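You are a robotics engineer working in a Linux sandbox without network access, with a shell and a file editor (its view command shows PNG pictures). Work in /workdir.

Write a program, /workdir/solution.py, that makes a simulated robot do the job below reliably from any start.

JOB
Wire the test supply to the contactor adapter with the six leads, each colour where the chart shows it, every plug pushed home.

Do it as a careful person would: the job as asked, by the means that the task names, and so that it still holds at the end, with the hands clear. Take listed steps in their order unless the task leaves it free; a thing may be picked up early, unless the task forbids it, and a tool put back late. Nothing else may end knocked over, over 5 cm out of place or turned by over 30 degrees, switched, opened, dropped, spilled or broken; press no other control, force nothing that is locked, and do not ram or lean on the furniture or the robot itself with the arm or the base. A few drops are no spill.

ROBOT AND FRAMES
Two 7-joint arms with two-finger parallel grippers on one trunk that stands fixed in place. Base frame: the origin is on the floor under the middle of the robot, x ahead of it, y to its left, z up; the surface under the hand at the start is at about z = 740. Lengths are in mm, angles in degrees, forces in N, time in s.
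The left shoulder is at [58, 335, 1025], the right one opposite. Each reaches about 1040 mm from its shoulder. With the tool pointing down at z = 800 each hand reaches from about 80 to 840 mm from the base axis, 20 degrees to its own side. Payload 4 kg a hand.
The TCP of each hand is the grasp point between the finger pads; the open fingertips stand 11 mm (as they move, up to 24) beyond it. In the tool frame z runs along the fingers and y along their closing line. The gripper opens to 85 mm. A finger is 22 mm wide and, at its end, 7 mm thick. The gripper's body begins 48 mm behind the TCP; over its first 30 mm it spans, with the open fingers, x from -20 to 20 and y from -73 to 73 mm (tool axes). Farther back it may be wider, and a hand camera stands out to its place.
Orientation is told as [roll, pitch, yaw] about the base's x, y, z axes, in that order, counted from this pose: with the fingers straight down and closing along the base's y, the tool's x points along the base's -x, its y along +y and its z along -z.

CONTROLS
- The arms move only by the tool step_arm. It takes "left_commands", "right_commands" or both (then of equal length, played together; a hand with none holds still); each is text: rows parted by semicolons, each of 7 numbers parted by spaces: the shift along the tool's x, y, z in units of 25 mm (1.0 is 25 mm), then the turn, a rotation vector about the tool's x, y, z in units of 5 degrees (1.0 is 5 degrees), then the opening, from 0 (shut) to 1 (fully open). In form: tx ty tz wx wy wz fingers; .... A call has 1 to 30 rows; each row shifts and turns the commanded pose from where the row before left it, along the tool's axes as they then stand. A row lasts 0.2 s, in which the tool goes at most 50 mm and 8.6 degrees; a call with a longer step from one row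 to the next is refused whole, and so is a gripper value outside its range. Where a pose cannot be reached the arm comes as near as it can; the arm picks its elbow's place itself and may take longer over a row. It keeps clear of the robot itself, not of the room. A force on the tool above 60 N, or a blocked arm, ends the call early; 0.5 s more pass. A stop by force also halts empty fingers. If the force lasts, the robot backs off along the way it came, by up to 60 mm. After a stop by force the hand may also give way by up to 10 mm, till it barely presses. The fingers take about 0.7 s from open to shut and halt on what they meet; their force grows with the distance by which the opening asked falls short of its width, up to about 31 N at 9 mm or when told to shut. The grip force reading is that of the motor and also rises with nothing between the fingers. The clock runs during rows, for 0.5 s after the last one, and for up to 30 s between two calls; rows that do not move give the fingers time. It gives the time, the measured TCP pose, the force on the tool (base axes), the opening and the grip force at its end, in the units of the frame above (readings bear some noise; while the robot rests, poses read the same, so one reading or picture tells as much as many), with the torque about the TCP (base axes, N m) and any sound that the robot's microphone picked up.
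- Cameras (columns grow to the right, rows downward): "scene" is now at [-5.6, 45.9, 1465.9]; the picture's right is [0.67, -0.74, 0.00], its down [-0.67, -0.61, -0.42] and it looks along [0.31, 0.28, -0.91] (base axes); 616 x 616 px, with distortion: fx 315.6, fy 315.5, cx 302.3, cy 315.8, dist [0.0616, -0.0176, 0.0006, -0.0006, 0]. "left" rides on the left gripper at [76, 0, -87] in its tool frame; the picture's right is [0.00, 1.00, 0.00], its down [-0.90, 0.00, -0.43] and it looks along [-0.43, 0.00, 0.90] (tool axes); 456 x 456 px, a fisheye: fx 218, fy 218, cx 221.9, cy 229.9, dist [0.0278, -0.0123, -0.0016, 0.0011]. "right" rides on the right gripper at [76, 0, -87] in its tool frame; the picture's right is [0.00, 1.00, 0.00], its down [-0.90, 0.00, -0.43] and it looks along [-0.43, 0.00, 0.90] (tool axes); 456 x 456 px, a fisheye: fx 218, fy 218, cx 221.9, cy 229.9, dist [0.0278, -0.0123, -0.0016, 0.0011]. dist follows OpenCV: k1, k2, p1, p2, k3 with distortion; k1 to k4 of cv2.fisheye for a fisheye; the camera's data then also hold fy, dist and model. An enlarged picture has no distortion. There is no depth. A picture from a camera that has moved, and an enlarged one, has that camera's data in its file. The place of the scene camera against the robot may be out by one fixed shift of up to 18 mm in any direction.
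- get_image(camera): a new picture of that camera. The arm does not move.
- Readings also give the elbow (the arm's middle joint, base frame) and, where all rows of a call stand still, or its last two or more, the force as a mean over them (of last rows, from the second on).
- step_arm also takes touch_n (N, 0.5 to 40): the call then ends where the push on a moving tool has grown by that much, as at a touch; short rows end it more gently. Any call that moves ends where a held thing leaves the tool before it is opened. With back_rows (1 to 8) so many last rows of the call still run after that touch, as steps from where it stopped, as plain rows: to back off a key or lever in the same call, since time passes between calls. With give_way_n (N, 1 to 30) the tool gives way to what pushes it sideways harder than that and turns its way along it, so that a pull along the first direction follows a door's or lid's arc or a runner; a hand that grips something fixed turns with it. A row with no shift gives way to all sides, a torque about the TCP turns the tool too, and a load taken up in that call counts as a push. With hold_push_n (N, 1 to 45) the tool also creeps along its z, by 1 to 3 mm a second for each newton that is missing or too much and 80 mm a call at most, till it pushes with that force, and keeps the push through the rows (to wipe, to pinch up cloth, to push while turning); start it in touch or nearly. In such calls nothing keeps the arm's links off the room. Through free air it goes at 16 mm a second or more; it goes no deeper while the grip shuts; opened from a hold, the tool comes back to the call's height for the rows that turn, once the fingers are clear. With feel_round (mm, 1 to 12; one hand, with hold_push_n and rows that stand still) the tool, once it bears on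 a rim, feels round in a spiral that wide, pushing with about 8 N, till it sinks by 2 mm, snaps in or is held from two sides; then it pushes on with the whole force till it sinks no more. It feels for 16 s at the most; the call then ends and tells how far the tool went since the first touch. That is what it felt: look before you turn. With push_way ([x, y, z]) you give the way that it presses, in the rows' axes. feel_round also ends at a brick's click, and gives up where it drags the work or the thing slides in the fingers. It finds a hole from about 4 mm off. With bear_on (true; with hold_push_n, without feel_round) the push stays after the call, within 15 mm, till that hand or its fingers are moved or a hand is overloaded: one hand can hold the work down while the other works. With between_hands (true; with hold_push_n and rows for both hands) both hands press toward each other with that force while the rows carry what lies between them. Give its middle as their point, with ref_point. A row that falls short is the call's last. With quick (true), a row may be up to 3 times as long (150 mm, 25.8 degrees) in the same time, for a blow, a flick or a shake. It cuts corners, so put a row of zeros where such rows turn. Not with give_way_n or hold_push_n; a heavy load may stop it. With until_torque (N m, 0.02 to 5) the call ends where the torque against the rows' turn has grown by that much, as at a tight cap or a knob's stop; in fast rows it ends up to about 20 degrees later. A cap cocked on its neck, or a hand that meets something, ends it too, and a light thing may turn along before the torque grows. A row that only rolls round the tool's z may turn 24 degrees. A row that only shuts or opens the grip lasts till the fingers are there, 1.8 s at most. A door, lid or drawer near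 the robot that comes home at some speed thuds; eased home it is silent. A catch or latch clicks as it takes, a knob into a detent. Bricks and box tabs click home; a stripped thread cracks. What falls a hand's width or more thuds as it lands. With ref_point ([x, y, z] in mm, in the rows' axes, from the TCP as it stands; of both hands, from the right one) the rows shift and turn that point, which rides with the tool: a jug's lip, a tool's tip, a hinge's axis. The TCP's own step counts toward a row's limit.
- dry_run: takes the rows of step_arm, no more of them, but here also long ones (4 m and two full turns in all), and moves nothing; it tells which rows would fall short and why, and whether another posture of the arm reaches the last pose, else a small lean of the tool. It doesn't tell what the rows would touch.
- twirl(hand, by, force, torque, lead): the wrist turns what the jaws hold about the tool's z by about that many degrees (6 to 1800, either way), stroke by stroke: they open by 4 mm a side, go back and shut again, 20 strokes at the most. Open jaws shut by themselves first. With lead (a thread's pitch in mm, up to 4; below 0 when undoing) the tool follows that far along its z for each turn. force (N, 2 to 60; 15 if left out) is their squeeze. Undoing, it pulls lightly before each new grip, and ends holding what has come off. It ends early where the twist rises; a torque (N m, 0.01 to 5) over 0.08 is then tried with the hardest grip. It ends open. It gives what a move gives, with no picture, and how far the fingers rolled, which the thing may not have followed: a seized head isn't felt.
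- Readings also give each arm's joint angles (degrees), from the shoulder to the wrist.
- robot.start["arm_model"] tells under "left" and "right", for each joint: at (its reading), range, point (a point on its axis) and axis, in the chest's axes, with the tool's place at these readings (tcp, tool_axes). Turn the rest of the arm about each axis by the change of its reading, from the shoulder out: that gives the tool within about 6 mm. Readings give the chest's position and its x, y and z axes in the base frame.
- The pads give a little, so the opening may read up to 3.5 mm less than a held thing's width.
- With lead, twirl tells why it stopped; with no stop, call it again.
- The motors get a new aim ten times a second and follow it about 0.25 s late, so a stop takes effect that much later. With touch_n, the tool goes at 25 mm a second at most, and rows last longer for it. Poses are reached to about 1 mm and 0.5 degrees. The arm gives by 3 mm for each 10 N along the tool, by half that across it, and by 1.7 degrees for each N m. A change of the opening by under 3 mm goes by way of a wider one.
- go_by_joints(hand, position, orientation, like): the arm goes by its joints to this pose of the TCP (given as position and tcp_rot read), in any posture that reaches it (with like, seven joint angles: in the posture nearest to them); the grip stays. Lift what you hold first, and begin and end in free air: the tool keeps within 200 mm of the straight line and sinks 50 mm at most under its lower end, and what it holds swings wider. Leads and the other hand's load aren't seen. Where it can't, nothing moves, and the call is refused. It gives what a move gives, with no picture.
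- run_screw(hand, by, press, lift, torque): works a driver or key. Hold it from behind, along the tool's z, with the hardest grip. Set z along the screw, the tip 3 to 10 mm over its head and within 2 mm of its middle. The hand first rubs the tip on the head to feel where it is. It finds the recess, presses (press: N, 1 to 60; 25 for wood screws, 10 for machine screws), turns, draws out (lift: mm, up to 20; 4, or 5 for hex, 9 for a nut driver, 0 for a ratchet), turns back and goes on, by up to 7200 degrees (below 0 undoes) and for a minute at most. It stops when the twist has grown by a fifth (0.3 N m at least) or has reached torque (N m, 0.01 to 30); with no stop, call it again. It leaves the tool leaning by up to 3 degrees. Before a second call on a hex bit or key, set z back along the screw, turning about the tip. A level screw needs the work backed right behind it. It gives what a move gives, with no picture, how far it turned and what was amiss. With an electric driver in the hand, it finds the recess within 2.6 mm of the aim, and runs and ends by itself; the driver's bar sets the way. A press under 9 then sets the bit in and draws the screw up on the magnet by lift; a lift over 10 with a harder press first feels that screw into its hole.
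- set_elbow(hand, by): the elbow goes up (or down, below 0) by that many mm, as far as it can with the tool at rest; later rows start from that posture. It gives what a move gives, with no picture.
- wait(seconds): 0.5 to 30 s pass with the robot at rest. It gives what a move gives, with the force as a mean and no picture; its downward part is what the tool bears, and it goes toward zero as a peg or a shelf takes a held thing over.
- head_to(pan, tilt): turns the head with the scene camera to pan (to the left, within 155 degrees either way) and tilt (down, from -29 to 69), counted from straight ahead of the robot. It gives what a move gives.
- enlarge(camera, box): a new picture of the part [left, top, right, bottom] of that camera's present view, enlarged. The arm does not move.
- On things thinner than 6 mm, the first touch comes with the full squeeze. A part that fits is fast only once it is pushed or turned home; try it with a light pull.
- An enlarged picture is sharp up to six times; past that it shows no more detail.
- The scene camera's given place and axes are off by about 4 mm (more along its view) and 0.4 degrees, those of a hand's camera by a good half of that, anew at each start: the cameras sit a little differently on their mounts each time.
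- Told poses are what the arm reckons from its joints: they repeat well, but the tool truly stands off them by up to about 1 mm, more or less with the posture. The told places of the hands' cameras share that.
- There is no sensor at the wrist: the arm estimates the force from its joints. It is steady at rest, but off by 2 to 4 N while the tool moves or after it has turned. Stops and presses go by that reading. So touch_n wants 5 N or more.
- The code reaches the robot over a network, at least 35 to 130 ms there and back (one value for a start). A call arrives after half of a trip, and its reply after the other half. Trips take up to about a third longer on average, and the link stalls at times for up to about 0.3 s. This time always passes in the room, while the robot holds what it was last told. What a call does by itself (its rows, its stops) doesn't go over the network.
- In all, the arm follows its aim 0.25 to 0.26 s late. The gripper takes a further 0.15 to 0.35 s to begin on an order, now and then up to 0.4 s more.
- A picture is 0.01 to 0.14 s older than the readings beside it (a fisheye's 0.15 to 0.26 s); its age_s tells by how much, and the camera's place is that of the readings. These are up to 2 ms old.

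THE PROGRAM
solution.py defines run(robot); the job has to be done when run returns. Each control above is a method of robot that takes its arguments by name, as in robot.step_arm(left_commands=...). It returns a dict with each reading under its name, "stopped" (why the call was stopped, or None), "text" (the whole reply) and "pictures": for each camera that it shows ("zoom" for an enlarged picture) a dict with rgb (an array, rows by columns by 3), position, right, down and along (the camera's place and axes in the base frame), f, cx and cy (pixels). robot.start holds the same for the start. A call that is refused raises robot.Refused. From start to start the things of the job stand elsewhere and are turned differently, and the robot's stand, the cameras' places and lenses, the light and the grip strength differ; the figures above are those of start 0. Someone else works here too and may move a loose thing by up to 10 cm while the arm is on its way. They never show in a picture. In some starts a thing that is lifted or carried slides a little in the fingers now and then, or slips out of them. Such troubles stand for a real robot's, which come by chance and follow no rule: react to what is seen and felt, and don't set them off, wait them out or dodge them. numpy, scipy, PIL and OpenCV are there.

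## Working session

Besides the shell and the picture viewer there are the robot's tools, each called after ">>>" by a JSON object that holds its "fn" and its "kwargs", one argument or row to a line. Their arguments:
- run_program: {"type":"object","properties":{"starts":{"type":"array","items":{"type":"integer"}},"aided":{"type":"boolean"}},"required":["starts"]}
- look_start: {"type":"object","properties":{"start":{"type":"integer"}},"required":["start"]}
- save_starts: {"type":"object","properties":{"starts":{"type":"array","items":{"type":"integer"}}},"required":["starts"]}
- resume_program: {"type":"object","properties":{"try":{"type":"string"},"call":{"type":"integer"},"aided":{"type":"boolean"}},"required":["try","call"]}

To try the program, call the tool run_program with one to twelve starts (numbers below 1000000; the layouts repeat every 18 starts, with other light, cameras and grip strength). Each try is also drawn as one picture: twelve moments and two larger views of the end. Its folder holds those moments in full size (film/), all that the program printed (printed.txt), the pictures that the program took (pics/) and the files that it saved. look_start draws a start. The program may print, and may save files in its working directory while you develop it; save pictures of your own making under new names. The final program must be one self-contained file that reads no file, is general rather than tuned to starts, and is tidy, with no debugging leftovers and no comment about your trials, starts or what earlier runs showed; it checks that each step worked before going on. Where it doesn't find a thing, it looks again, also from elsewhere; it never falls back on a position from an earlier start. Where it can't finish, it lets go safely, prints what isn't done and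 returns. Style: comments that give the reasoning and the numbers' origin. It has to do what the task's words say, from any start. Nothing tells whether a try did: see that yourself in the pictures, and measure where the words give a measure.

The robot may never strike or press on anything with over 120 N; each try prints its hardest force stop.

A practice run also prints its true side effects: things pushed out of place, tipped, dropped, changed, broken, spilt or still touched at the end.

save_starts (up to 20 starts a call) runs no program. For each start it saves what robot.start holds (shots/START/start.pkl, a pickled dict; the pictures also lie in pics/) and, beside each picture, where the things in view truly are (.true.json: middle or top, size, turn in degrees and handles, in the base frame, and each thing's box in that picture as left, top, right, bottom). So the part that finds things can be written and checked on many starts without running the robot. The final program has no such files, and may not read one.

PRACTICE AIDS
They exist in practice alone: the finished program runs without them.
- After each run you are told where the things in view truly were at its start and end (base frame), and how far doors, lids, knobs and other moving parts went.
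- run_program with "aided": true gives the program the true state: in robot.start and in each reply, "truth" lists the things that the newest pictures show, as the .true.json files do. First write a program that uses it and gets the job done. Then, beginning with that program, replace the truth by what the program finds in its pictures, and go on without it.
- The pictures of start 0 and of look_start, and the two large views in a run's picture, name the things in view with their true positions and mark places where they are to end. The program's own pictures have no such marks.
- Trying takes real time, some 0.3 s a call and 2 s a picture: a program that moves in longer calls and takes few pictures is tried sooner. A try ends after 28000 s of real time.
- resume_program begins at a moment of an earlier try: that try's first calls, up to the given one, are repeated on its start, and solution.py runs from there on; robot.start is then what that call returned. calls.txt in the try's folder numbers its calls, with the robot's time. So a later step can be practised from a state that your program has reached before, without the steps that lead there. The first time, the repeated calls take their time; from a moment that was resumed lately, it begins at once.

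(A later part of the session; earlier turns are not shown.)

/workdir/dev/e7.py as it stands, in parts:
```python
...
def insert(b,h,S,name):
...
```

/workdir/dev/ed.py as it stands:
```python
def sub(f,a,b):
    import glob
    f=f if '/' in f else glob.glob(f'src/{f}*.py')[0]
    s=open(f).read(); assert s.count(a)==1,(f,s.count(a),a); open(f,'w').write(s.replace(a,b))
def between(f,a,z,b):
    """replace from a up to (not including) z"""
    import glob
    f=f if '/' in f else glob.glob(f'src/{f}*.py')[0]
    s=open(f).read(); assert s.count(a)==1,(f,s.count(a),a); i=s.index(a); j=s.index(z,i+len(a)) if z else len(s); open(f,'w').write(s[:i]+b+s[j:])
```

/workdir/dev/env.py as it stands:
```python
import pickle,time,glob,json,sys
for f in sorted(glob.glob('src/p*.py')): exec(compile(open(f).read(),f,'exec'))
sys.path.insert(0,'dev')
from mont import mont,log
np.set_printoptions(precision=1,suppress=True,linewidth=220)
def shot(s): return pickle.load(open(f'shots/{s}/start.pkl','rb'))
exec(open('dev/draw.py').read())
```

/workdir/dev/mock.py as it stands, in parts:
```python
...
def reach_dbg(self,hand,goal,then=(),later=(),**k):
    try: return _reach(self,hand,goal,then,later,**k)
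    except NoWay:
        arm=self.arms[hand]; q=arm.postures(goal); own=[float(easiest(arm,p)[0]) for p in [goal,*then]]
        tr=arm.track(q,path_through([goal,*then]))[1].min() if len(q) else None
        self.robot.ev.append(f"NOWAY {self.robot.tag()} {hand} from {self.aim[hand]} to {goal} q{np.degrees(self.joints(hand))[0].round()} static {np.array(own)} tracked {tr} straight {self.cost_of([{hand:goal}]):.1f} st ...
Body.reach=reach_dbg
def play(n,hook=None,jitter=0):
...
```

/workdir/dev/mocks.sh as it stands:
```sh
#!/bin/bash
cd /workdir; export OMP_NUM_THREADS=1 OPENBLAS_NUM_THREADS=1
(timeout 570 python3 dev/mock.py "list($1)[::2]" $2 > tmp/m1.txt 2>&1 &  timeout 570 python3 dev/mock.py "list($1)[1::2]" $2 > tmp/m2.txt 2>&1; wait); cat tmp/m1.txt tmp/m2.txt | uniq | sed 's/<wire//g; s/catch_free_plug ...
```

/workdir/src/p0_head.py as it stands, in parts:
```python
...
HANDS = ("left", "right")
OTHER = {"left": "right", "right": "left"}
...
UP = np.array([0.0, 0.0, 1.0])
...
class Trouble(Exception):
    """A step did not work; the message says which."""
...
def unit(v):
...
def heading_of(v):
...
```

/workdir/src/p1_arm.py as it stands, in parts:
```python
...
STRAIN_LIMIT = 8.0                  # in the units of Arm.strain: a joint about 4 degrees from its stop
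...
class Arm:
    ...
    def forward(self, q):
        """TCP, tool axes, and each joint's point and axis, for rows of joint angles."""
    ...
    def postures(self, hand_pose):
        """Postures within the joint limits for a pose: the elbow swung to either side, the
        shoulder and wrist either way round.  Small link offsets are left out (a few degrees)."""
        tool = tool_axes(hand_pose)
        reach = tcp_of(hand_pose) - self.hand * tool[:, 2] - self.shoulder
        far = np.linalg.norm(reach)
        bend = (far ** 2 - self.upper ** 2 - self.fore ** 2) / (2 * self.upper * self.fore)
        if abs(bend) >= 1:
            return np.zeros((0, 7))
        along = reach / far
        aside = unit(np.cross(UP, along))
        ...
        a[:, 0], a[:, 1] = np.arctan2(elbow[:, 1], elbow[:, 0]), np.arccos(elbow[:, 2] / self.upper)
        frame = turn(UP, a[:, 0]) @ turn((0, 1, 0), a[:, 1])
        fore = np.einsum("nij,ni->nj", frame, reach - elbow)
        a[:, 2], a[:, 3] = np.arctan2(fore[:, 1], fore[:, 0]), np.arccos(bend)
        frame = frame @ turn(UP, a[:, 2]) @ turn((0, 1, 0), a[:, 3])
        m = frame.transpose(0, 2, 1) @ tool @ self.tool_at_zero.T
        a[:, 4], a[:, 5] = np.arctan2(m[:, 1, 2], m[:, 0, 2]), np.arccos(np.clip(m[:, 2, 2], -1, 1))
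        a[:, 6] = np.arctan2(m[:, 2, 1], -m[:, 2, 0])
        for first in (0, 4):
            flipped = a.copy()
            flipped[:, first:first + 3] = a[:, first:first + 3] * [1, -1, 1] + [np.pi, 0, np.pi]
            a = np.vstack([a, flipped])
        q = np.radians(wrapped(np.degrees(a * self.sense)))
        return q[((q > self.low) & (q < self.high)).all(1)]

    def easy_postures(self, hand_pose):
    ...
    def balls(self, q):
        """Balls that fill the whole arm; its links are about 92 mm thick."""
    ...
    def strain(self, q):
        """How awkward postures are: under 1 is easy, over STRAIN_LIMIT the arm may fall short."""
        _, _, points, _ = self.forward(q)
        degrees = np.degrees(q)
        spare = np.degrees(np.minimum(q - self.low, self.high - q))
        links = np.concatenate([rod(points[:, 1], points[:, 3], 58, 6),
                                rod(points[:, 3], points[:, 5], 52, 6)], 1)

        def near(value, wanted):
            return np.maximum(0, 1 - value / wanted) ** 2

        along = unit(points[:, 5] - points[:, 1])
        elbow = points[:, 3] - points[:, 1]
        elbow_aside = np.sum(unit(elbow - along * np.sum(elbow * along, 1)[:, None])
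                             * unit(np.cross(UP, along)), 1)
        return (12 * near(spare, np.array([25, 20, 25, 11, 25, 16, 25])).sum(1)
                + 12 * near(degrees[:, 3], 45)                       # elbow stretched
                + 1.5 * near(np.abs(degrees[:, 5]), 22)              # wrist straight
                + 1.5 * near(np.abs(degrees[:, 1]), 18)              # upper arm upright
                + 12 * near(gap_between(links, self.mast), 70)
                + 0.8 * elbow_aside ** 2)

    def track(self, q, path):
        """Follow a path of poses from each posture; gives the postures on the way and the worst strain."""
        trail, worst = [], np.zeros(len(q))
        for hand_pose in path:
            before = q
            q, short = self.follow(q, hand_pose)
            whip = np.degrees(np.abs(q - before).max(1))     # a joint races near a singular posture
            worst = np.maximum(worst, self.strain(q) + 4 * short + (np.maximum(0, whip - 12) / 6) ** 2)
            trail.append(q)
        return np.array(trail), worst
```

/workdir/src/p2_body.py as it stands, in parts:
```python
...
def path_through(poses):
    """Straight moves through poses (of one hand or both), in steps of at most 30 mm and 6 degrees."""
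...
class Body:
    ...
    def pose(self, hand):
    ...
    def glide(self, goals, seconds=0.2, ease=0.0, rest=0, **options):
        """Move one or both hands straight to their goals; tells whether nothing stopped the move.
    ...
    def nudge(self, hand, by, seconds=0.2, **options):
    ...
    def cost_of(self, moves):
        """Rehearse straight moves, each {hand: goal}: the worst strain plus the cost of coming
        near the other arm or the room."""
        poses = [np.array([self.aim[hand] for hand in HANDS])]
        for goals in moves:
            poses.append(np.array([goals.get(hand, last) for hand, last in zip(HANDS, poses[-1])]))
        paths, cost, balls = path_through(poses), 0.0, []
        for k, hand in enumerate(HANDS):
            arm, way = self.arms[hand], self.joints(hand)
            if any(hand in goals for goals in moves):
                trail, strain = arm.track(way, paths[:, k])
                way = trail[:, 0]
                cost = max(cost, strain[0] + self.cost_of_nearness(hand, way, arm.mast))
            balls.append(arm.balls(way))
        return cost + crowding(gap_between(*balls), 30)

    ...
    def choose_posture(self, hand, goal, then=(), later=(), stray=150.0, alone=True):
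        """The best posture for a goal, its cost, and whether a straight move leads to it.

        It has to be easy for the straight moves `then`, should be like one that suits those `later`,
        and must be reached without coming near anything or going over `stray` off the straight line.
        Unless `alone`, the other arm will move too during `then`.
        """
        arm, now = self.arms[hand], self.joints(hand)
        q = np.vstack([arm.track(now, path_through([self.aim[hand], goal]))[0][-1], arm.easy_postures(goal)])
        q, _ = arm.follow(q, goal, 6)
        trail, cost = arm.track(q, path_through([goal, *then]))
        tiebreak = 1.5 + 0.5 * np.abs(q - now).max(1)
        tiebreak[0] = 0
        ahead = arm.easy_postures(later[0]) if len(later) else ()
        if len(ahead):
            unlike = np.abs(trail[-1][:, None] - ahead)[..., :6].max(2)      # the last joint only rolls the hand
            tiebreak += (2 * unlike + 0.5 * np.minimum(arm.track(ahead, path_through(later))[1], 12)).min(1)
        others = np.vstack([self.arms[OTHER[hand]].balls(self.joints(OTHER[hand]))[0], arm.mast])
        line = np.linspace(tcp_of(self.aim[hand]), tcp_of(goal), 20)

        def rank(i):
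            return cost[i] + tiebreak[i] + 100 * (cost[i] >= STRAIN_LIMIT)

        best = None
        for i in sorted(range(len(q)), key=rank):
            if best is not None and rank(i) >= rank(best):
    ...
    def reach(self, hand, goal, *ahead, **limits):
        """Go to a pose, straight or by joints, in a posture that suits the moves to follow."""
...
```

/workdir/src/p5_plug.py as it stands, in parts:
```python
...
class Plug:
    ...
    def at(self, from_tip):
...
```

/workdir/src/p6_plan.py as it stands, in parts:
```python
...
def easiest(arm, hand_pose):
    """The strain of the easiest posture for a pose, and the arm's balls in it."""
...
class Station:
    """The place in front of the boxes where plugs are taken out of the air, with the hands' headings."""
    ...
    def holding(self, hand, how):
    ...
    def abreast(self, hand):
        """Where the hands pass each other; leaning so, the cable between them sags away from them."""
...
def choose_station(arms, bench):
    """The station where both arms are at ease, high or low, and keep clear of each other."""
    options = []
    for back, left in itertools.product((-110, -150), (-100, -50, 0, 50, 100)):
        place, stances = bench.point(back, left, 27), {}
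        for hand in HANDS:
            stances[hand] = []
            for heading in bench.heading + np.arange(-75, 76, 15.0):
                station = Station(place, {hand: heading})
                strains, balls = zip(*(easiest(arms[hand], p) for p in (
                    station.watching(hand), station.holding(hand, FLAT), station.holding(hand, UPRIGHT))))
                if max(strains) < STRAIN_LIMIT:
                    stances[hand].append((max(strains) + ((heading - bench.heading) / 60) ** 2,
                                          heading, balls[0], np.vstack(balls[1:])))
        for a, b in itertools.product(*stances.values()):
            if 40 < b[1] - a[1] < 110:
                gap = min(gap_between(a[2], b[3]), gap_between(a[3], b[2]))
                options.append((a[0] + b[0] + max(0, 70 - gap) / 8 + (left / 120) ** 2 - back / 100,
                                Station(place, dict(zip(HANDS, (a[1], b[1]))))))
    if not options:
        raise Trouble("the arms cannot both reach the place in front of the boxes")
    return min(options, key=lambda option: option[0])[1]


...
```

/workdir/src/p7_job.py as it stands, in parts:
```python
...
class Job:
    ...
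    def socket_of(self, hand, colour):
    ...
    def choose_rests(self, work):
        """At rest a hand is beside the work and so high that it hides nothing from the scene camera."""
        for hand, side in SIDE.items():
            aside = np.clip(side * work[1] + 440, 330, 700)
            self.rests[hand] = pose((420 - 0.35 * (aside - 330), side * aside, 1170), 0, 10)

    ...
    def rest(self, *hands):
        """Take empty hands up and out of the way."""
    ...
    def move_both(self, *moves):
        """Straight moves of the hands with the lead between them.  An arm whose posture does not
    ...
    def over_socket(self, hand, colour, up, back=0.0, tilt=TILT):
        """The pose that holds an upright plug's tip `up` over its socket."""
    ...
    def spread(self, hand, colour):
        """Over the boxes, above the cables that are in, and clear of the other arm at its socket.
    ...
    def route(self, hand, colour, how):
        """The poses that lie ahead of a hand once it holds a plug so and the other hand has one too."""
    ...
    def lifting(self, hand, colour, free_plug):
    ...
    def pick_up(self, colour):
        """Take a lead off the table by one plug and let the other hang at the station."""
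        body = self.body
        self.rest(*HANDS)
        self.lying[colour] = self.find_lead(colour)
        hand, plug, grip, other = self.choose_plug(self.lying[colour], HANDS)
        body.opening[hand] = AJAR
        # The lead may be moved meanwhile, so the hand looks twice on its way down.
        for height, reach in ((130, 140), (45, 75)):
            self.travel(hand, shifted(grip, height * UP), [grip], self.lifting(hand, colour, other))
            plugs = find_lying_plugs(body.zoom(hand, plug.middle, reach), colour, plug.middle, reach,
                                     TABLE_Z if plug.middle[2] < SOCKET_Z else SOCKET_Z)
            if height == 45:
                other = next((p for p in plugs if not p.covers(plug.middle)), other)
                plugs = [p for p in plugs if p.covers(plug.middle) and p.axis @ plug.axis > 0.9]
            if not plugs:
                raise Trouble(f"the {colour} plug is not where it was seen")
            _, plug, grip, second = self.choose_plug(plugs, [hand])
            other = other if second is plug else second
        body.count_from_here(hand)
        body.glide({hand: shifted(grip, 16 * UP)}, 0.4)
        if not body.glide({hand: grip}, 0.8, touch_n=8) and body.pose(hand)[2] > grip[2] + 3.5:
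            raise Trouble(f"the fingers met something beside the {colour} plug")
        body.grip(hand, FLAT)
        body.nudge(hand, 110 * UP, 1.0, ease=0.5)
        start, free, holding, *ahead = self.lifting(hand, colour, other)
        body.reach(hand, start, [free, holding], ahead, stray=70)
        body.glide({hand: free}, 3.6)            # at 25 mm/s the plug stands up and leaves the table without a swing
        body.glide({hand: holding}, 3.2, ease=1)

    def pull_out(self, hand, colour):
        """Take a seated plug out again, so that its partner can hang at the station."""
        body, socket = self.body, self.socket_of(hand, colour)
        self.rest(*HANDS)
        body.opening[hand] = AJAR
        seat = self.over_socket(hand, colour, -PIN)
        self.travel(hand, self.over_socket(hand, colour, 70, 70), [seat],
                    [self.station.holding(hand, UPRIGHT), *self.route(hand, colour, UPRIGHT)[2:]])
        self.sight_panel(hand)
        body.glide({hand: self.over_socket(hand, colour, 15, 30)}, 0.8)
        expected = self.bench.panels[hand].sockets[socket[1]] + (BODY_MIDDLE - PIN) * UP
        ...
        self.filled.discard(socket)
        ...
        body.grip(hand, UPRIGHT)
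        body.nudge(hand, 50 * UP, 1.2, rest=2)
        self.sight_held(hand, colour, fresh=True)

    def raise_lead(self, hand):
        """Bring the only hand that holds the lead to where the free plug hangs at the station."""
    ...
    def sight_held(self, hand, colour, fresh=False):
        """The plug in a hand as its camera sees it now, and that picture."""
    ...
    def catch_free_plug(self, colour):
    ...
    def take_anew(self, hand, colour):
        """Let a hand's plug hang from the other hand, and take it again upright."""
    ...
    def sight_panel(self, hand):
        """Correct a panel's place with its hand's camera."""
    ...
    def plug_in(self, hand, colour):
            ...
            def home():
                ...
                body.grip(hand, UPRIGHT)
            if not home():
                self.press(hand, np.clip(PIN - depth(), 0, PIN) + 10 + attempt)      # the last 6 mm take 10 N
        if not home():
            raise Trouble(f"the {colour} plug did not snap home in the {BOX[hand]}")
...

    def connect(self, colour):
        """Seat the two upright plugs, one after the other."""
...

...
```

```bash
cd /workdir && cat > dev/a10.py <<'EOF'
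src=open('dev/mock.py').read().split("if __name__")[0]; exec(src)
Job.wire=lambda s,c:None
def swing(arm,q):
    p=arm.forward(q)[2]; al=unit(p[:,5]-p[:,1]); e=p[:,3]-p[:,1]; a=unit(np.cross(UP,al)); return np.degrees(np.arctan2((e*a).sum(1),(e*np.cross(al,a)).sum(1)))
for n in eval(sys.argv[1]):
    j,m=play(n)
    for h in HANDS:
        arm=j.body.arms[h]; P=[j.station.at(h),*j.route(h,'black',UPRIGHT)]
        print(h,[p[3:].round().tolist() for p in P])
        q=arm.postures(P[0]); q=q[(np.abs(swing(arm,q))<45)&(q[:,1]>0)][::2]; rows=[[] for _ in q]; q0=np.degrees(q).round().astype(int)
        for a,b in zip(P[:1]+P,P):
            tr,w=arm.track(q,path_through([a,b])); q=tr[-1]
            for r,s_,x,ww in zip(rows,swing(arm,q),np.degrees(q),w): r.append(f'{s_:4.0f}/{x[2]:4.0f}/{x[6]:4.0f}:{min(ww,99):2.0f}')
        for r,x in zip(rows,q0): print('  ',' |'.join(r),x)
EOF
python3 dev/a10.py "[5,14]"
```

```text
5 1s cpu, sim 18, joints 2, pics 2 blac grey brow red gree blue [-110.    0.] [-15, 30]
     {}
left [[-60.0, 40.0], [-60.0, 22.0], [-60.0, 18.0], [-60.0, 22.0], [-63.0, 29.0], [-53.0, 40.0], [-53.0, 40.0]]
    -39/  51/ -71: 0 | -44/  65/-107: 0 | -47/  71/-127: 0 | -44/  65/-107: 0 | -49/  57/-119: 0 | -43/  51/-106: 0 | -42/  48/-100: 0 [  60   57   50  100 -106   53  -72]
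    -19/  27/ -65: 0 | -28/  46/-114: 0 | -31/  51/-134: 0 | -28/  46/-115: 0 | -33/  40/-122: 0 | -26/  32/-109: 0 | -23/  28/-101: 0 [  47   49   27  100 -100   36  -66]
      1/   0/ -60: 0 | -16/  29/-122: 4 | -19/  33/-140: 0 | -16/  29/-122: 0 | -20/  25/-126: 0 | -12/  16/-115: 0 |  -8/  11/-107: 0 [ 30  46   0 100 -94  19 -61]
     22/ -29/ -67: 2 | -19/  33/-120:19 | -22/  37/-138: 0 | -19/  33/-120: 0 | -23/  28/-125: 0 | -15/  20/-113: 0 | -11/  14/-105: 0 [ 13  49 -27 100 -78   2 -68]
     41/ -50/ 131: 0 |  56/ -73/ 175:92 |  63/ -82/ 175:69 |  65/ -82/ 174:45 |  86/ -92/ 175:99 |  87/ -90/ 164:99 |  86/ -87/ 162: 5 [  0  57 -50 100  93  16 131]
    -29/  40/ 112: 0 | -36/  55/  69: 0 | -39/  61/  50: 0 | -35/  55/  69: 0 | -41/  49/  60: 0 | -34/  42/  73: 0 | -32/  38/  80: 0 [ 54  52  39 100  77 -44 111]
     -9/  14/ 117: 0 | -21/  36/  62: 1 | -24/  41/  43: 0 | -21/  36/  62: 0 | -26/  32/  56: 0 | -18/  23/  69: 0 | -15/  18/  76: 0 [ 39  46  14 100  83 -27 116]
     11/ -14/ 121: 0 | -12/  22/  55:14 | -14/  26/  38: 1 | -12/  22/  55: 1 | -14/  19/  52: 0 |  -7/  10/  62: 0 |  -3/   4/  69: 0 [ 21  46 -14 100  89 -10 120]
     30/ -38/ -51: 1 |  45/ -63/   5:18 |  45/ -64/   4: 0 |  45/ -63/   5: 0 |  55/ -61/  18: 1 |  45/ -51/  -4: 1 |  43/ -46/  -6: 0 [  6  52 -39 100 -91  -7 -50]
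right [[-15.0, 40.0], [-15.0, 22.0], [-15.0, 18.0], [-15.0, 22.0], [-69.0, 15.0], [-69.0, 40.0], [-69.0, 40.0]]
    -41/ -51/  49: 0 | -42/ -74/  81: 0 | -48/ -75/  98: 0 | -42/ -74/  82: 0 | -41/ -58/  61: 0 | -33/ -42/  40: 0 | -33/ -39/  34: 0 [ 12  55 -52 108  99  70  49]
    -21/ -28/  47: 0 | -21/ -48/  93: 0 | -28/ -51/ 108: 0 | -21/ -48/  94: 0 | -21/ -34/  71: 0 | -15/ -19/  46: 0 | -15/ -17/  40: 0 [ 25  46 -28 108  91  52  47]
     -1/   0/  48: 0 |  -9/ -23/ 104: 0 | -13/ -26/ 116: 0 |  -9/ -23/ 104: 0 |  -6/  -9/  82: 0 |   2/   4/  56: 0 |   3/   5/  50: 0 [ 44  43   0 108  81  34  49]
     20/  29/  63: 0 |  -2/  -4/ 111: 0 |  -3/  -6/ 122: 0 |  -2/  -4/ 111: 0 |   4/   9/  90: 0 |  14/  21/  65: 0 |  16/  21/  60: 0 [ 63  46  28 108  60  17  63]
     38/  52/ 146: 2 |  29/  66/ 150: 3 |  34/  65/ 148: 2 |  29/  66/ 150: 2 |  47/  69/ 123: 2 |  62/  74/ 112: 1 |  62/  70/ 111: 1 [ 76  55  52 108 -29  10 145]
    -31/ -40/-133: 0 | -31/ -62/ -93: 0 | -37/ -64/ -77: 0 | -31/ -62/ -93: 0 | -31/ -46/-114: 0 | -24/ -31/-137: 0 | -24/ -29/-143: 0 [  18   50  -41  108  -85  -61 -132]
    -11/ -14/-133: 0 | -14/ -35/ -81: 0 | -19/ -38/ -68: 0 | -14/ -35/ -81: 0 | -13/ -21/-103: 0 |  -6/  -8/-129: 0 |  -5/  -6/-135: 0 [  34   44  -15  108  -93  -43 -133]
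     10/  15/-128: 0 |  -5/ -13/ -72: 0 |  -8/ -15/ -61: 2 |  -5/ -13/ -72: 2 |  -0/   0/ -94: 4 |   8/  13/-120: 4 |  10/  14/-125: 0 [  54   44   15  108 -107  -25 -127]
     29/  42/ -88: 1 |   6/  18/ -60: 4 |   7/  16/ -51: 9 |   6/  18/ -60: 9 |  13/  24/ -83:79 |  23/  33/-107:49 |  25/  32/-111: 2 [  70   50   41  108 -153  -10  -88]
14 1s cpu, sim 16, joints 2, pics 2 blac grey brow gree blue red [-110.  -50.] [-60, 0]
     {}
left [[-60.0, 40.0], [-60.0, 22.0], [-60.0, 18.0], [-60.0, 22.0], [-18.0, 15.0], [-8.0, 40.0], [-8.0, 40.0]]
    -39/  57/ -54: 3 | -30/  76/-107: 3 | -34/  90/-133: 2 | -29/  75/-107: 2 | -51/  82/-147: 4 | -47/  70/-114:12 | -54/  68/-106:10 [  78   51   56  129 -122   56  -55]
    -19/  32/ -39: 0 | -11/  42/-124: 2 |  -9/  45/-152: 1 | -12/  43/-123: 1 | -28/  57/-163: 4 | -11/  21/-155: 4 |  -3/   6/-165: 4 [  63   40   32  129 -130   39  -40]
      1/  -0/ -11: 0 |  34/ -74/  -7: 3 |  33/ -80/  -7: 1 |  34/ -74/  -7: 1 |  26/ -49/ -41: 0 |   4/  -7/-133: 9 |   9/ -12/-150: 0 [  40   36    0  129 -150   26  -12]
     21/ -32/  37: 8 |   5/ -19/  33: 9 |   4/ -19/  17:82 |   5/ -16/  35:77 |  -5/  14/  -8:87 | -19/  36/ -25:48 | -19/  30/ -27:11 [ 17  40 -32 129 169  23  36]
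     41/ -55/  76: 0 |  -6/  25/  50:12 |  -4/  26/  24: 8 |  -6/  26/  50: 8 | -19/  41/   7: 2 | -16/  30/   2: 2 | -11/  18/  -2: 1 [  2  51 -56 129 137  32  75]
    -29/  45/ 133: 0 | -19/  61/  64: 0 | -17/  70/  35: 2 | -19/  61/  64: 2 | -40/  71/  26: 1 | -44/  66/  69:36 | -51/  66/  76: 8 [ 71  45  45 129  55 -47 132]
     -9/  17/ 152: 0 |  -6/  26/  50:24 |  -5/  26/  24: 8 |  -7/  26/  50: 8 | -19/  42/   7: 2 | -16/  30/   2: 2 | -11/  18/  -2: 1 [ 52  37  16 129  43 -32 152]
     11/ -17/-169: 7 |  17/ -50/-165:11 |  14/ -53/-172: 9 |  17/ -50/-164: 9 |  -7/  17/-175:99 | -15/  29/-175:99 |  -8/  14/-175:32 [  28   37  -16  129   11  -23 -169]
     31/ -44/-121: 0 |  -2/   8/-136: 1 |  -1/   8/-158: 2 |  -2/   9/-136: 2 | -12/  29/-175:99 | -15/  29/-175:78 |  -8/  14/-175:32 [   9   45  -45  129  -30  -26 -121]
right [[0.0, 40.0], [0.0, 22.0], [0.0, 18.0], [0.0, 22.0], [-24.0, 15.0], [-24.0, 40.0], [-24.0, 40.0]]
    -41/ -55/  29: 0 | -35/ -94/  76: 0 | -40/ -95/  93: 0 | -35/ -93/  76: 0 | -47/ -71/  84: 0 | -36/ -51/  47: 0 | -37/ -47/  39: 0 [ 23  50 -56 131 101  74  30]
    -21/ -32/  25: 0 |  -4/ -51/ 103: 1 |  -7/ -54/ 116: 1 |  -4/ -52/ 103: 1 | -22/ -39/  99: 1 | -12/ -19/  51: 0 | -12/ -15/  39: 0 [ 38  40 -32 131 101  55  25]
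     -1/   0/  19: 0 |  -0/ -10/ 107: 1 |  -1/ -10/ 121: 1 |  -0/ -10/ 107: 1 |  -1/  -1/ 116: 1 |  15/  25/  68: 0 |  21/  31/  57: 0 [ 62  36   0 131 103  35  20]
     18/  31/   5: 6 |  52/ 111/  -1:74 |  55/ 112/ -11: 7 |  52/ 111/  -1: 7 |  54/  82/ -14:23 |  62/  79/ -13:17 |  58/  69/ -10:17 [ 85  40  32 131 113  16   6]
     40/  58/-100:57 |   1/  33/ -72:57 |   2/  34/ -56: 6 |   1/  33/ -72: 6 |  12/  27/ -51:99 |  28/  45/ -87:87 |  32/  45/ -91: 2 [ 100   50   56  131 -144    8 -100]
    -31/ -44/-153: 0 | -14/ -78/ -88: 0 | -21/ -80/ -74: 0 | -14/ -77/ -87: 0 | -33/ -56/ -89: 0 | -24/ -36/-132: 0 | -24/ -32/-142: 0 [  30   45  -45  131  -79  -65 -152]
    -11/ -17/-158: 1 |  -2/ -29/ -74: 1 |  -3/ -30/ -61: 4 |  -2/ -29/ -74: 4 | -10/ -19/ -72: 1 |   1/   4/-124: 0 |   5/   8/-138: 0 [  49   37  -17  131  -79  -45 -157]
      9/  16/-167: 5 |   0/   7/ -72: 5 |   0/   7/ -58: 5 |   0/   7/ -72: 5 |   7/  16/ -56:10 |  25/  40/ -95:10 |  30/  42/-100: 1 [  74   37   17  131  -74  -26 -165]
     28/  45/ 158:26 |  36/ 105/ 161:26 |  38/ 104/ 156: 4 |  36/ 105/ 160: 4 |  43/  71/ 158: 9 |  51/  70/ 153:12 |  47/  60/ 154:12 [ 94  45  45 131 -41  -8 158]
```

```bash
cd /workdir && python3 - <<'EOF'
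exec(open('dev/env.py').read())
for s in range(18):
    st=shot(s); print(s,np.round(st['left_joint angles']).astype(int),np.round(st['right_joint angles']).astype(int),st['left_position'],st['right_position'],st['left_tcp_rot'])
EOF
```

```text
0 [ -20   16   22   82   -6   84 -138] [ 51  22   4  66  -2  91 133] [402.5, 578.6, 1086.5] [375.1, 26.8, 1109.9] [0.0, 0.0, 0.0]
1 [-37  31 -77  80  30  92 144] [ -3  31 -38  78  19  78 144] [470.9, 271.9, 1096.3] [518.7, -162.0, 1015.8] [-0.1, -0.2, 0.0]
2 [ -4  20 -42  87  14  78 141] [-29  22 -54  83  18  84 154] [435.7, 147.3, 1048.7] [471.5, -269.9, 1074.7] [0.0, -0.1, -0.1]
3 [   6   12   31   88   -6   82 -154] [ 47  37   1  52   0  91 134] [430.4, 456.8, 1081.4] [452.1, 83.9, 1053.8] [0.1, 0.0, 0.1]
4 [ -3  31 -39  79  20  77 144] [-45  30 -80  86  30  88 145] [518.8, 161.5, 1006.8] [453.2, -300.0, 1077.4] [-0.1, -0.1, 0.0]
5 [  2  32 -36  72  18  82 144] [-36  35 -74  92  35  79 138] [525.5, 138.8, 1030.7] [473.6, -268.3, 1005.3] [0.0, 0.0, 0.0]
6 [  1  22 -39  84  14  78 139] [-23  31 -61  81  26  84 143] [442.1, 126.8, 1046.2] [494.6, -225.1, 1049.0] [0.0, 0.0, 0.0]
7 [ 20  23 -19  78   8  80 141] [-48  26 -78  84  25  90 152] [452.4, 80.6, 1049.0] [444.0, -313.3, 1101.2] [0.0, 0.0, -0.1]
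8 [ -6  32 -45  76  22  81 142] [-31  20 -72  86  19  87 140] [517.8, 163.0, 1028.0] [412.1, -203.5, 1099.8] [0.0, 0.0, -0.2]
9 [-19  28 -49  87  21  75 148] [-17  17 -53  85  14  84 144] [491.9, 231.9, 1012.3] [421.3, -182.2, 1088.8] [0.0, -0.1, 0.0]
10 [-11  26 -40  84  17  76 150] [-28  31 -65  85  28  82 142] [499.5, 214.9, 1020.7] [487.7, -240.9, 1037.3] [0.0, 0.0, 0.0]
11 [  3  15 -27  87   7  80 150] [-30  31 -63  90  28  77 143] [428.0, 167.9, 1070.5] [481.0, -252.4, 1012.1] [0.0, 0.0, 0.0]
12 [ 10  35 -30  67  17  82 142] [-49  34 -86  90  34  88 142] [534.9, 95.1, 1022.0] [446.6, -310.7, 1060.0] [0.0, 0.0, 0.0]
13 [-20  36 -62  84  32  80 136] [-17  32 -54  83  26  78 142] [503.8, 203.4, 1008.4] [504.2, -204.3, 1015.0] [0.0, 0.0, 0.0]
14 [ 13  20 -25  75   8  87 143] [-40  31 -78  83  30  90 144] [446.2, 110.8, 1094.8] [463.6, -283.6, 1082.4] [0.0, 0.0, 0.0]
15 [ 20  21 -17  71   6  89 144] [-28  23 -55  83  19  84 153] [450.7, 90.4, 1104.2] [474.3, -266.5, 1073.7] [0.0, 0.0, -0.1]
16 [-24  37 -70  84  35  83 134] [-17  32 -56  82  26  80 142] [498.9, 215.2, 1020.7] [503.3, -203.6, 1025.5] [0.0, 0.0, 0.1]
17 [  0  21 -40  82  14  81 140] [-52  29 -85  88  29  89 148] [441.0, 130.3, 1063.1] [437.6, -323.3, 1084.8] [0.0, 0.0, 0.0]
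```

```bash
cd /workdir && python3 - <<'EOF'
exec(open('dev/ed.py').read())
sub('p1','''        """Postures within the joint limits for a pose: the elbow swung to either side, the
        shoulder and wrist either way round.  Small link offsets are left out (a few degrees)."""''','''        """Postures within the joint limits for a pose: the elbow swung to either side, the shoulder
        either way round, the wrist bent forward.  Small link offsets are left out (a few degrees)."""''')
between('p1','''        for first in (0, 4):''','''        q = np.radians(wrapped''','''        a = np.vstack([a, a * [1, -1, 1, 1, 1, 1, 1] + [np.pi, 0, np.pi, 0, 0, 0, 0]])
''')
sub('p1','''                + 1.5 * near(np.abs(degrees[:, 5]), 22)              # wrist straight
                + 1.5 * near(np.abs(degrees[:, 1]), 18)              # upper arm upright
''','''                + 4 * near(degrees[:, 5], 30)                        # wrist straight or bent back
                + near(180 - np.abs(degrees[:, 2]), 130) * 8         # upper arm twisted
''')
sub('p1','''        """Follow a path of poses from each posture; gives the postures on the way and the worst strain."""
        trail, worst = [], np.zeros(len(q))''','''        """Follow a path of poses from each posture; gives for each step the postures and the worst
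        strain so far."""
        trail, strains = [], []''')
sub('p1','''            worst = np.maximum(worst, self.strain(q) + 4 * short + (np.maximum(0, whip - 12) / 6) ** 2)
            trail.append(q)
        return np.array(trail), worst''','''            strains.append(self.strain(q) + 4 * short + (np.maximum(0, whip - 12) / 6) ** 2)
            trail.append(q)
        return np.array(trail), np.maximum.accumulate(strains)''')
sub('p2','strain[0] + self.cost_of_nearness','strain[-1, 0] + self.cost_of_nearness')
between('p2','''        trail, cost = arm.track(q, path_through([goal, *then]))''','''        others = np.vstack''','''        trail, strain = arm.track(q, path_through([goal, *then]))
        cost, tiebreak = strain[-1], 0.8 + 0.3 * np.abs(q - now).max(1)
        tiebreak[0] = 0
        if len(later):
            strain = arm.track(trail[-1], path_through([[goal, *then][-1], *later]))[1]
            tiebreak += 0.7 * np.minimum(strain, 12).mean(0)
''')
sub('p2','should be like one that suits those `later`,\n        and must be','should be so for those `later`,\n        and must be')
between('p6','''                station = Station(place, {hand: heading})''','''        for a, b in itertools''','''                arm, station = arms[hand], Station(place, {hand: heading})
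                poses = [station.at(hand), station.holding(hand, UPRIGHT), station.holding(hand, FLAT)]
                q = arm.easy_postures(poses[0])
                if len(q) >= 3 and easiest(arm, poses[1])[0] < STRAIN_LIMIT:
                    trail, strain = arm.track(q, path_through(poses))
                    best = strain[-1].argsort()[:3]          # the elbow should have some leeway
                    stances[hand].append((strain[-1, best].mean() + ((heading - bench.heading) / 60) ** 2,
                                          heading, *arm.balls(trail[[0, -1], best[0]])))
''')
sub('p7','''            self.rests[hand] = pose((420 - 0.35 * (aside - 330), side * aside, 1170), 0, 10)''','''            place = np.array([420 - 0.35 * (aside - 330), side * aside, 1170])
            # With the camera facing away from the shoulder, the last joint is in the middle of its range.
            self.rests[hand] = pose(place, heading_of(self.body.arms[hand].shoulder - place), 0)''')
sub('p7','''[grip], self.lifting(hand, colour, other))''','''[grip])''')
sub('dev/mock.py',"[1].min() if len(q)","[1][-1].min() if len(q)")
sub('dev/mock.py',"goal]))[1]}","goal]))[1][-1]}")
sub('dev/a10.py','w): r.append','w[-1]): r.append')
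EOF
time dev/mocks.sh "range(18)"
```

```text
grey lead: the left arm has no free way to its goal
Traceback (most recent call last):
  File "/workdir/dev/mock.py", line 110, in <module>
    for n in eval(sys.argv[1]): play(n,jitter=int(sys.argv[2]) if len(sys.argv)>2 else 0); sys.stdout.flush()
                                ~~~~^^^^^^^^^^^^^^^^^^^^^^^^^^^^^^^^^^^^^^^^^^^^^^^^^^^^^
  File "/workdir/dev/mock.py", line 102, in play
    for c in order: j.wire(c)
                    ~~~~~~^^^
  File "src/p7_job.py", line 442, in wire
    self.lay_aside(OTHER[seated[0]])
    ^^^^^^^^^^^^^^
AttributeError: Job object has no attribute lay_aside
1 14s cpu, sim 479, joints 16, pics 94 blac grey brow red gree blue [-110.  -50.] [-30, 30]
     {arms: (9.7, withdraw<rest<connect:grey)}
     []
grey lead: the left arm has no free way to its goal
Traceback (most recent call last):
  File "/workdir/dev/mock.py", line 110, in <module>
    for n in eval(sys.argv[1]): play(n,jitter=int(sys.argv[2]) if len(sys.argv)>2 else 0); sys.stdout.flush()
                                ~~~~^^^^^^^^^^^^^^^^^^^^^^^^^^^^^^^^^^^^^^^^^^^^^^^^^^^^^
  File "/workdir/dev/mock.py", line 102, in play
    for c in order: j.wire(c)
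                    ~~~~~~^^^
  File "src/p7_job.py", line 442, in wire
    self.lay_aside(OTHER[seated[0]])
    ^^^^^^^^^^^^^^
AttributeError: Job object has no attribute lay_aside
real	0m22.343s
user	0m31.878s
sys	0m0.439s
```

```bash
cd /workdir && python3 - <<'EOF'
exec(open('dev/ed.py').read())
between('p7','    def connect(self, colour):',None,'''    def carry_over(self, colour):
        """Take both upright plugs from the station to over the boxes."""
        moves = [{hand: self.spread(hand, colour) for hand in HANDS}]
        if abs(self.body.aim["left"][2] - self.body.aim["right"][2]) > 200:
            moves.insert(0, {hand: self.station.abreast(hand) for hand in HANDS})
        self.move_both(*moves)

    def connect(self, hand, colour):
        """From over the boxes, seat a hand's plug and take the hand away."""
        self.sight_panel(hand)
        self.body.reach(hand, self.over_socket(hand, colour, 35), [self.over_socket(hand, colour, -25)], stray=30)
        self.plug_in(hand, colour)
        self.rest(hand)

    def wire(self, colour):
        """Take one lead from wherever it is to both its sockets, going back a step after a mishap."""
        body, mishaps = self.body, 0
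        for _ in range(40):
            seated = [hand for hand in HANDS if self.socket_of(hand, colour) in self.filled]
            unready = [hand for hand, how in body.holds.items() if how != UPRIGHT]
            try:
                if len(seated) == 2:
                    return
                if seated and body.holds and not unready:
                    self.connect(OTHER[seated[0]], colour)
                elif seated:
                    self.pull_out(seated[0], colour)
                elif not body.holds:
                    self.pick_up(colour)
                elif len(body.holds) == 1:
                    self.catch_free_plug(colour)
                elif unready:
                    self.take_anew(min(unready, key=lambda hand: body.aim[hand][2]), colour)
                else:
                    self.carry_over(colour)
                    self.connect("right", colour)
            except Trouble as trouble:
                print(f"{colour} lead: {trouble}")
                mishaps += 1
                if mishaps == 10:
                    break
        raise Trouble(f"the {colour} lead could not be wired")
''')
sub('p7','''        body, socket = self.body, self.socket_of(hand, colour)
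        self.rest(*HANDS)
''','''        body, socket = self.body, self.socket_of(hand, colour)
        for holder in body.holds:
            body.glide({holder: self.spread(holder, colour)}, 1.0)
        self.rest(*(h for h in HANDS if h not in body.holds))
''')
sub('p7','''        body.nudge(hand, 50 * UP, 1.2, rest=2)
        self.sight_held(hand, colour, fresh=True)
''','''        body.nudge(hand, 50 * UP, 1.2, rest=2)
        self.sight_held(hand, colour, fresh=True)
        body.glide({hand: self.spread(hand, colour)}, 1.0)
''')
sub('p7','''        if not home():
            raise Trouble(f"the {colour} plug did not snap''','''        if not home():
            body.nudge(hand, 40 * UP, 1.0)
            raise Trouble(f"the {colour} plug did not snap''')
EOF
time dev/mocks.sh "range(18)"
```

```text
grey lead: the left arm has no free way to its goal
  FAIL the grey lead could not be wired
0 13s cpu, sim 236, joints 6, pics 55 blac brow grey red gree blue [-110.  -50.] [-60, 45]
     {}
     [89 connect:black]
     NOWAY travel<cfp:brown right from [ 420.  -330.  1170.  -179.1    0. ] to [410.4 279.9 847.   45.   40. ] q[ 36.   7.  44.  75.  -5. 100.   7.] static [0.1 0.1] tracked 0.11128978045638946 straight 63.4 strain [33.8]
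     NOWAY travel<cfp:grey right from [ 420.  -330.  1170.  -179.1    0. ] to [410.4 279.9 847.   45.   40. ] q[ 36.   7.  44.  75.  -5. 100.   7.] static [0.1 0.1] tracked 0.11128978045638946 straight 63.4 strain [33.8]
2 17s cpu, sim 484, joints 12, pics 95 blac grey red brow gree blue [-110.    0.] [-30, 15]
     {}
     []
     NOWAY travel<cfp:grey right from [ 337.6 -565.5 1170.  -219.6    0. ] to [593.5 -31.7 847.  -30.   40. ] q[  1.   9.  51.  75.  -7. 100.   9.] static [0. 0.] tracked 0.00013623542408201173 straight 734.0 strain [722.]
     NOWAY travel<cfp:red right from [ 337.6 -565.5 1170.  -219.6    0. ] to [593.5 -31.7 847.  -30.   40. ] q[ -2.   8.  47.  74.  -6. 100.   8.] static [0. 0.] tracked 0.00013623542408201173 straight 734.2 strain [722.2]
4 18s cpu, sim 487, joints 13, pics 93 blac grey brow red gree blue [-110.    0.] [-30, 15]
     {}
     []
     NOWAY travel<cfp:grey right from [ 335.8 -570.5 1170.  -220.4    0. ] to [589.5 -36.7 847.  -30.   40. ] q[  1.   9.  53.  74.  -8. 100.  10.] static [0. 0.] tracked 0.00014001722617539662 straight 717.9 strain [704.8]
     NOWAY travel<cfp:red right from [ 335.8 -570.5 1170.  -220.4    0. ] to [589.5 -36.7 847.  -30.   40. ] q[  1.   9.  52.  74.  -7. 100.  10.] static [0. 0.] tracked 0.00014001722617539662 straight 718.2 strain [705.]
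6 15s cpu, sim 480, joints 13, pics 95 blac grey red brow gree blue [-110.    0.] [-30, 30]
     {}
     []
8 16s cpu, sim 488, joints 15, pics 94 blac grey brow red gree blue [-110.    0.] [-30, 15]
     {-strain: (-7.4, mb<take_anew:red)}
     [47 connect:red]
     NOWAY travel<cfp:green right from [ 333.7 -576.5 1170.  -221.4    0. ] to [595.  -42.7 847.  -30.   40. ] q[-55.   9. -16.  72.   2. 100.  -2.] static [0. 0.] tracked 0.0001444884627980949 straight 701.1 strain [690.1]
10 15s cpu, sim 476, joints 12, pics 93 blac grey brow red gree blue [-110.    0.] [-30, 30]
     {}
     []
12 16s cpu, sim 478, joints 14, pics 93 blac grey brow red gree blue [-110.    0.] [-30, 15]
     {}
     []
     NOWAY travel<cfp:grey right from [ 298.4 -677.5 1170.  -235.1    0. ] to [ 561.5 -143.7  847.   -30.    40. ] q[-20.  20.  58.  64. -18. 104.  17.] static [0. 0.] tracked 0.0004266492034355276 straight 372.4 strain [360.7]
     NOWAY travel<cfp:red right from [ 298.4 -677.5 1170.   124.9    0. ] to [ 561.5 -143.7  847.   -30.    40. ] q[-39.  16.  25.  63.  -7. 102.   7.] static [0. 0.] tracked 0.0004266492034355276 straight 390.0 strain [378.7]
black lead: the right arm has no free way to its goal
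  FAIL the black lead could not be wired
14 9s cpu, sim 65, joints 4, pics 12 blac grey brow gree blue red [-110.  -50.] [-15, 75]
     {}
     [47 mb<carry_over:black]
     NOWAY mb<carry_over:black right from [418.  -57.5 812.   75.   40. ] to [418.  -57.5 812.   75.   40. ] q[  36.   39.   32.  133. -101.   54.  -25.] static [0. 0. 0.] tracked 12.477150028814206 straight 0.1 strain [0.1]
black lead: the right arm has no free way to its goal
  FAIL the black lead could not be wired
16 9s cpu, sim 64, joints 4, pics 12 blac grey brow gree blue red [-110.   -0.] [0, 75]
     {}
     [41 mb<carry_over:black]
     NOWAY mb<carry_over:black right from [448.  -10.5 812.   75.   40. ] to [448.  -10.5 812.   75.   40. ] q[  38.   39.   25.  125. -101.   48.  -33.] static [0. 0. 0.] tracked 36.35912210067884 straight 0.1 strain [0.1]
1 15s cpu, sim 479, joints 16, pics 94 blac grey brow red gree blue [-110.  -50.] [-30, 30]
     {arms: (9.7, withdraw<rest<connect:grey)}
     []
grey lead: the left arm has no free way to its goal
  FAIL the grey lead could not be wired
3 10s cpu, sim 157, joints 4, pics 40 blac grey red brow gree blue [-110.   -0.] [-60, 45]
     {}
     [87 connect:black]
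     NOWAY travel<cfp:grey right from [ 420.  -330.  1170.  -179.2    0. ] to [403.4 278.9 847.   45.   40. ] q[ 0.  7.  0. 74. -0. 99.  1.] static [0.1 0.1] tracked 0.10805229224656482 straight 26.4 strain [18.]
     NOWAY connect:grey left from [522.4 381.7 950.   -4.   15. ] to [556. 339. 860.  16.  40.] q[  24.   19.   43.  107.  -25.   47. -145.] static [0. 0.] tracked 0.06299114948594696 straight 13.6 strain [13.6]
5 17s cpu, sim 486, joints 13, pics 95 blac grey red brow gree blue [-110.   50.] [-30, 15]
     {}
     []
     NOWAY travel<cfp:grey right from [ 324.6 -602.5 1170.  -225.3    0. ] to [586.4 -33.4 847.  -30.   40. ] q[ -4.  12.  56.  72. -10. 101.  12.] static [0. 0.] tracked 0.00013990434134595537 straight 729.7 strain [714.8]
     NOWAY travel<cfp:red right from [ 324.6 -602.5 1170.  -225.3    0. ] to [586.4 -33.4 847.  -30.   40. ] q[ -9.  11.  49.  72.  -9. 101.  10.] static [0. 0.] tracked 0.00013990434134595537 straight 730.8 strain [715.6]
7 16s cpu, sim 482, joints 12, pics 93 blac grey red brow gree blue [-110.   50.] [-30, 15]
     {-strain: (-7.5, mb<take_anew:grey)}
     [52 connect:grey]
     NOWAY travel<cfp:red right from [ 322.7 -608.  1170.  -226.1    0. ] to [595.9 -38.9 847.  -30.   40. ] q[-59.  11. -16.  70.   3. 100.  -2.] static [0. 0.] tracked 0.00014332824954561862 straight 712.5 strain [701.4]
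9 16s cpu, sim 481, joints 12, pics 95 blac grey brow red gree blue [-110.    0.] [-30, 30]
     {}
     []
black lead: the right arm has no free way to its goal
  FAIL the black lead could not be wired
11 9s cpu, sim 61, joints 3, pics 12 blac grey brow gree blue red [-110.   -0.] [15, 75]
     {arms: (7.2, catch<take_anew:black)}
     []
     NOWAY mb<carry_over:black right from [521.5  -6.  812.   75.   40. ] to [521.5  -6.  812.   75.   40. ] q[ 41.  46.  36. 112. -94.  57. -45.] static [0. 0. 0.] tracked 217.86641264550062 straight 0.1 strain [0.1]
black lead: the right arm has no free way to its goal
  FAIL the black lead could not be wired
13 9s cpu, sim 61, joints 3, pics 12 blac grey brow gree blue red [-110.   -0.] [15, 75]
     {arms: (10.2, catch<take_anew:black)}
     []
     NOWAY mb<carry_over:black right from [528.5  -2.5 812.   75.   40. ] to [528.5  -2.5 812.   75.   40. ] q[ 41.  47.  36. 110. -94.  57. -47.] static [0. 0. 0.] tracked 224.18551292942 straight 0.1 strain [0.1]
15 17s cpu, sim 484, joints 9, pics 93 blac grey red brow gree blue [-110.   50.] [-30, 15]
     {}
     []
     NOWAY travel<cfp:grey right from [ 321.6 -611.  1170.  -226.5    0. ] to [585.4 -41.9 847.  -30.   40. ] q[ -4.  14.  60.  71. -12. 101.  14.] static [0. 0.] tracked 0.00015520867227518517 straight 700.7 strain [686.2]
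     NOWAY travel<cfp:red right from [ 321.6 -611.  1170.  -226.5    0. ] to [585.4 -41.9 847.  -30.   40. ] q[-11.  12.  49.  71.  -9. 101.  11.] static [0. 0.] tracked 0.00015520867227518517 straight 703.4 strain [688.5]
17 15s cpu, sim 485, joints 18, pics 93 blac grey red brow gree blue [-110.    0.] [-15, 30]
     {arms: (20.8, plug_in<connect:grey)}
     [26 connect:black, 36 connect:red]
real	2m8.235s
user	4m9.391s
sys	0m0.856s
```

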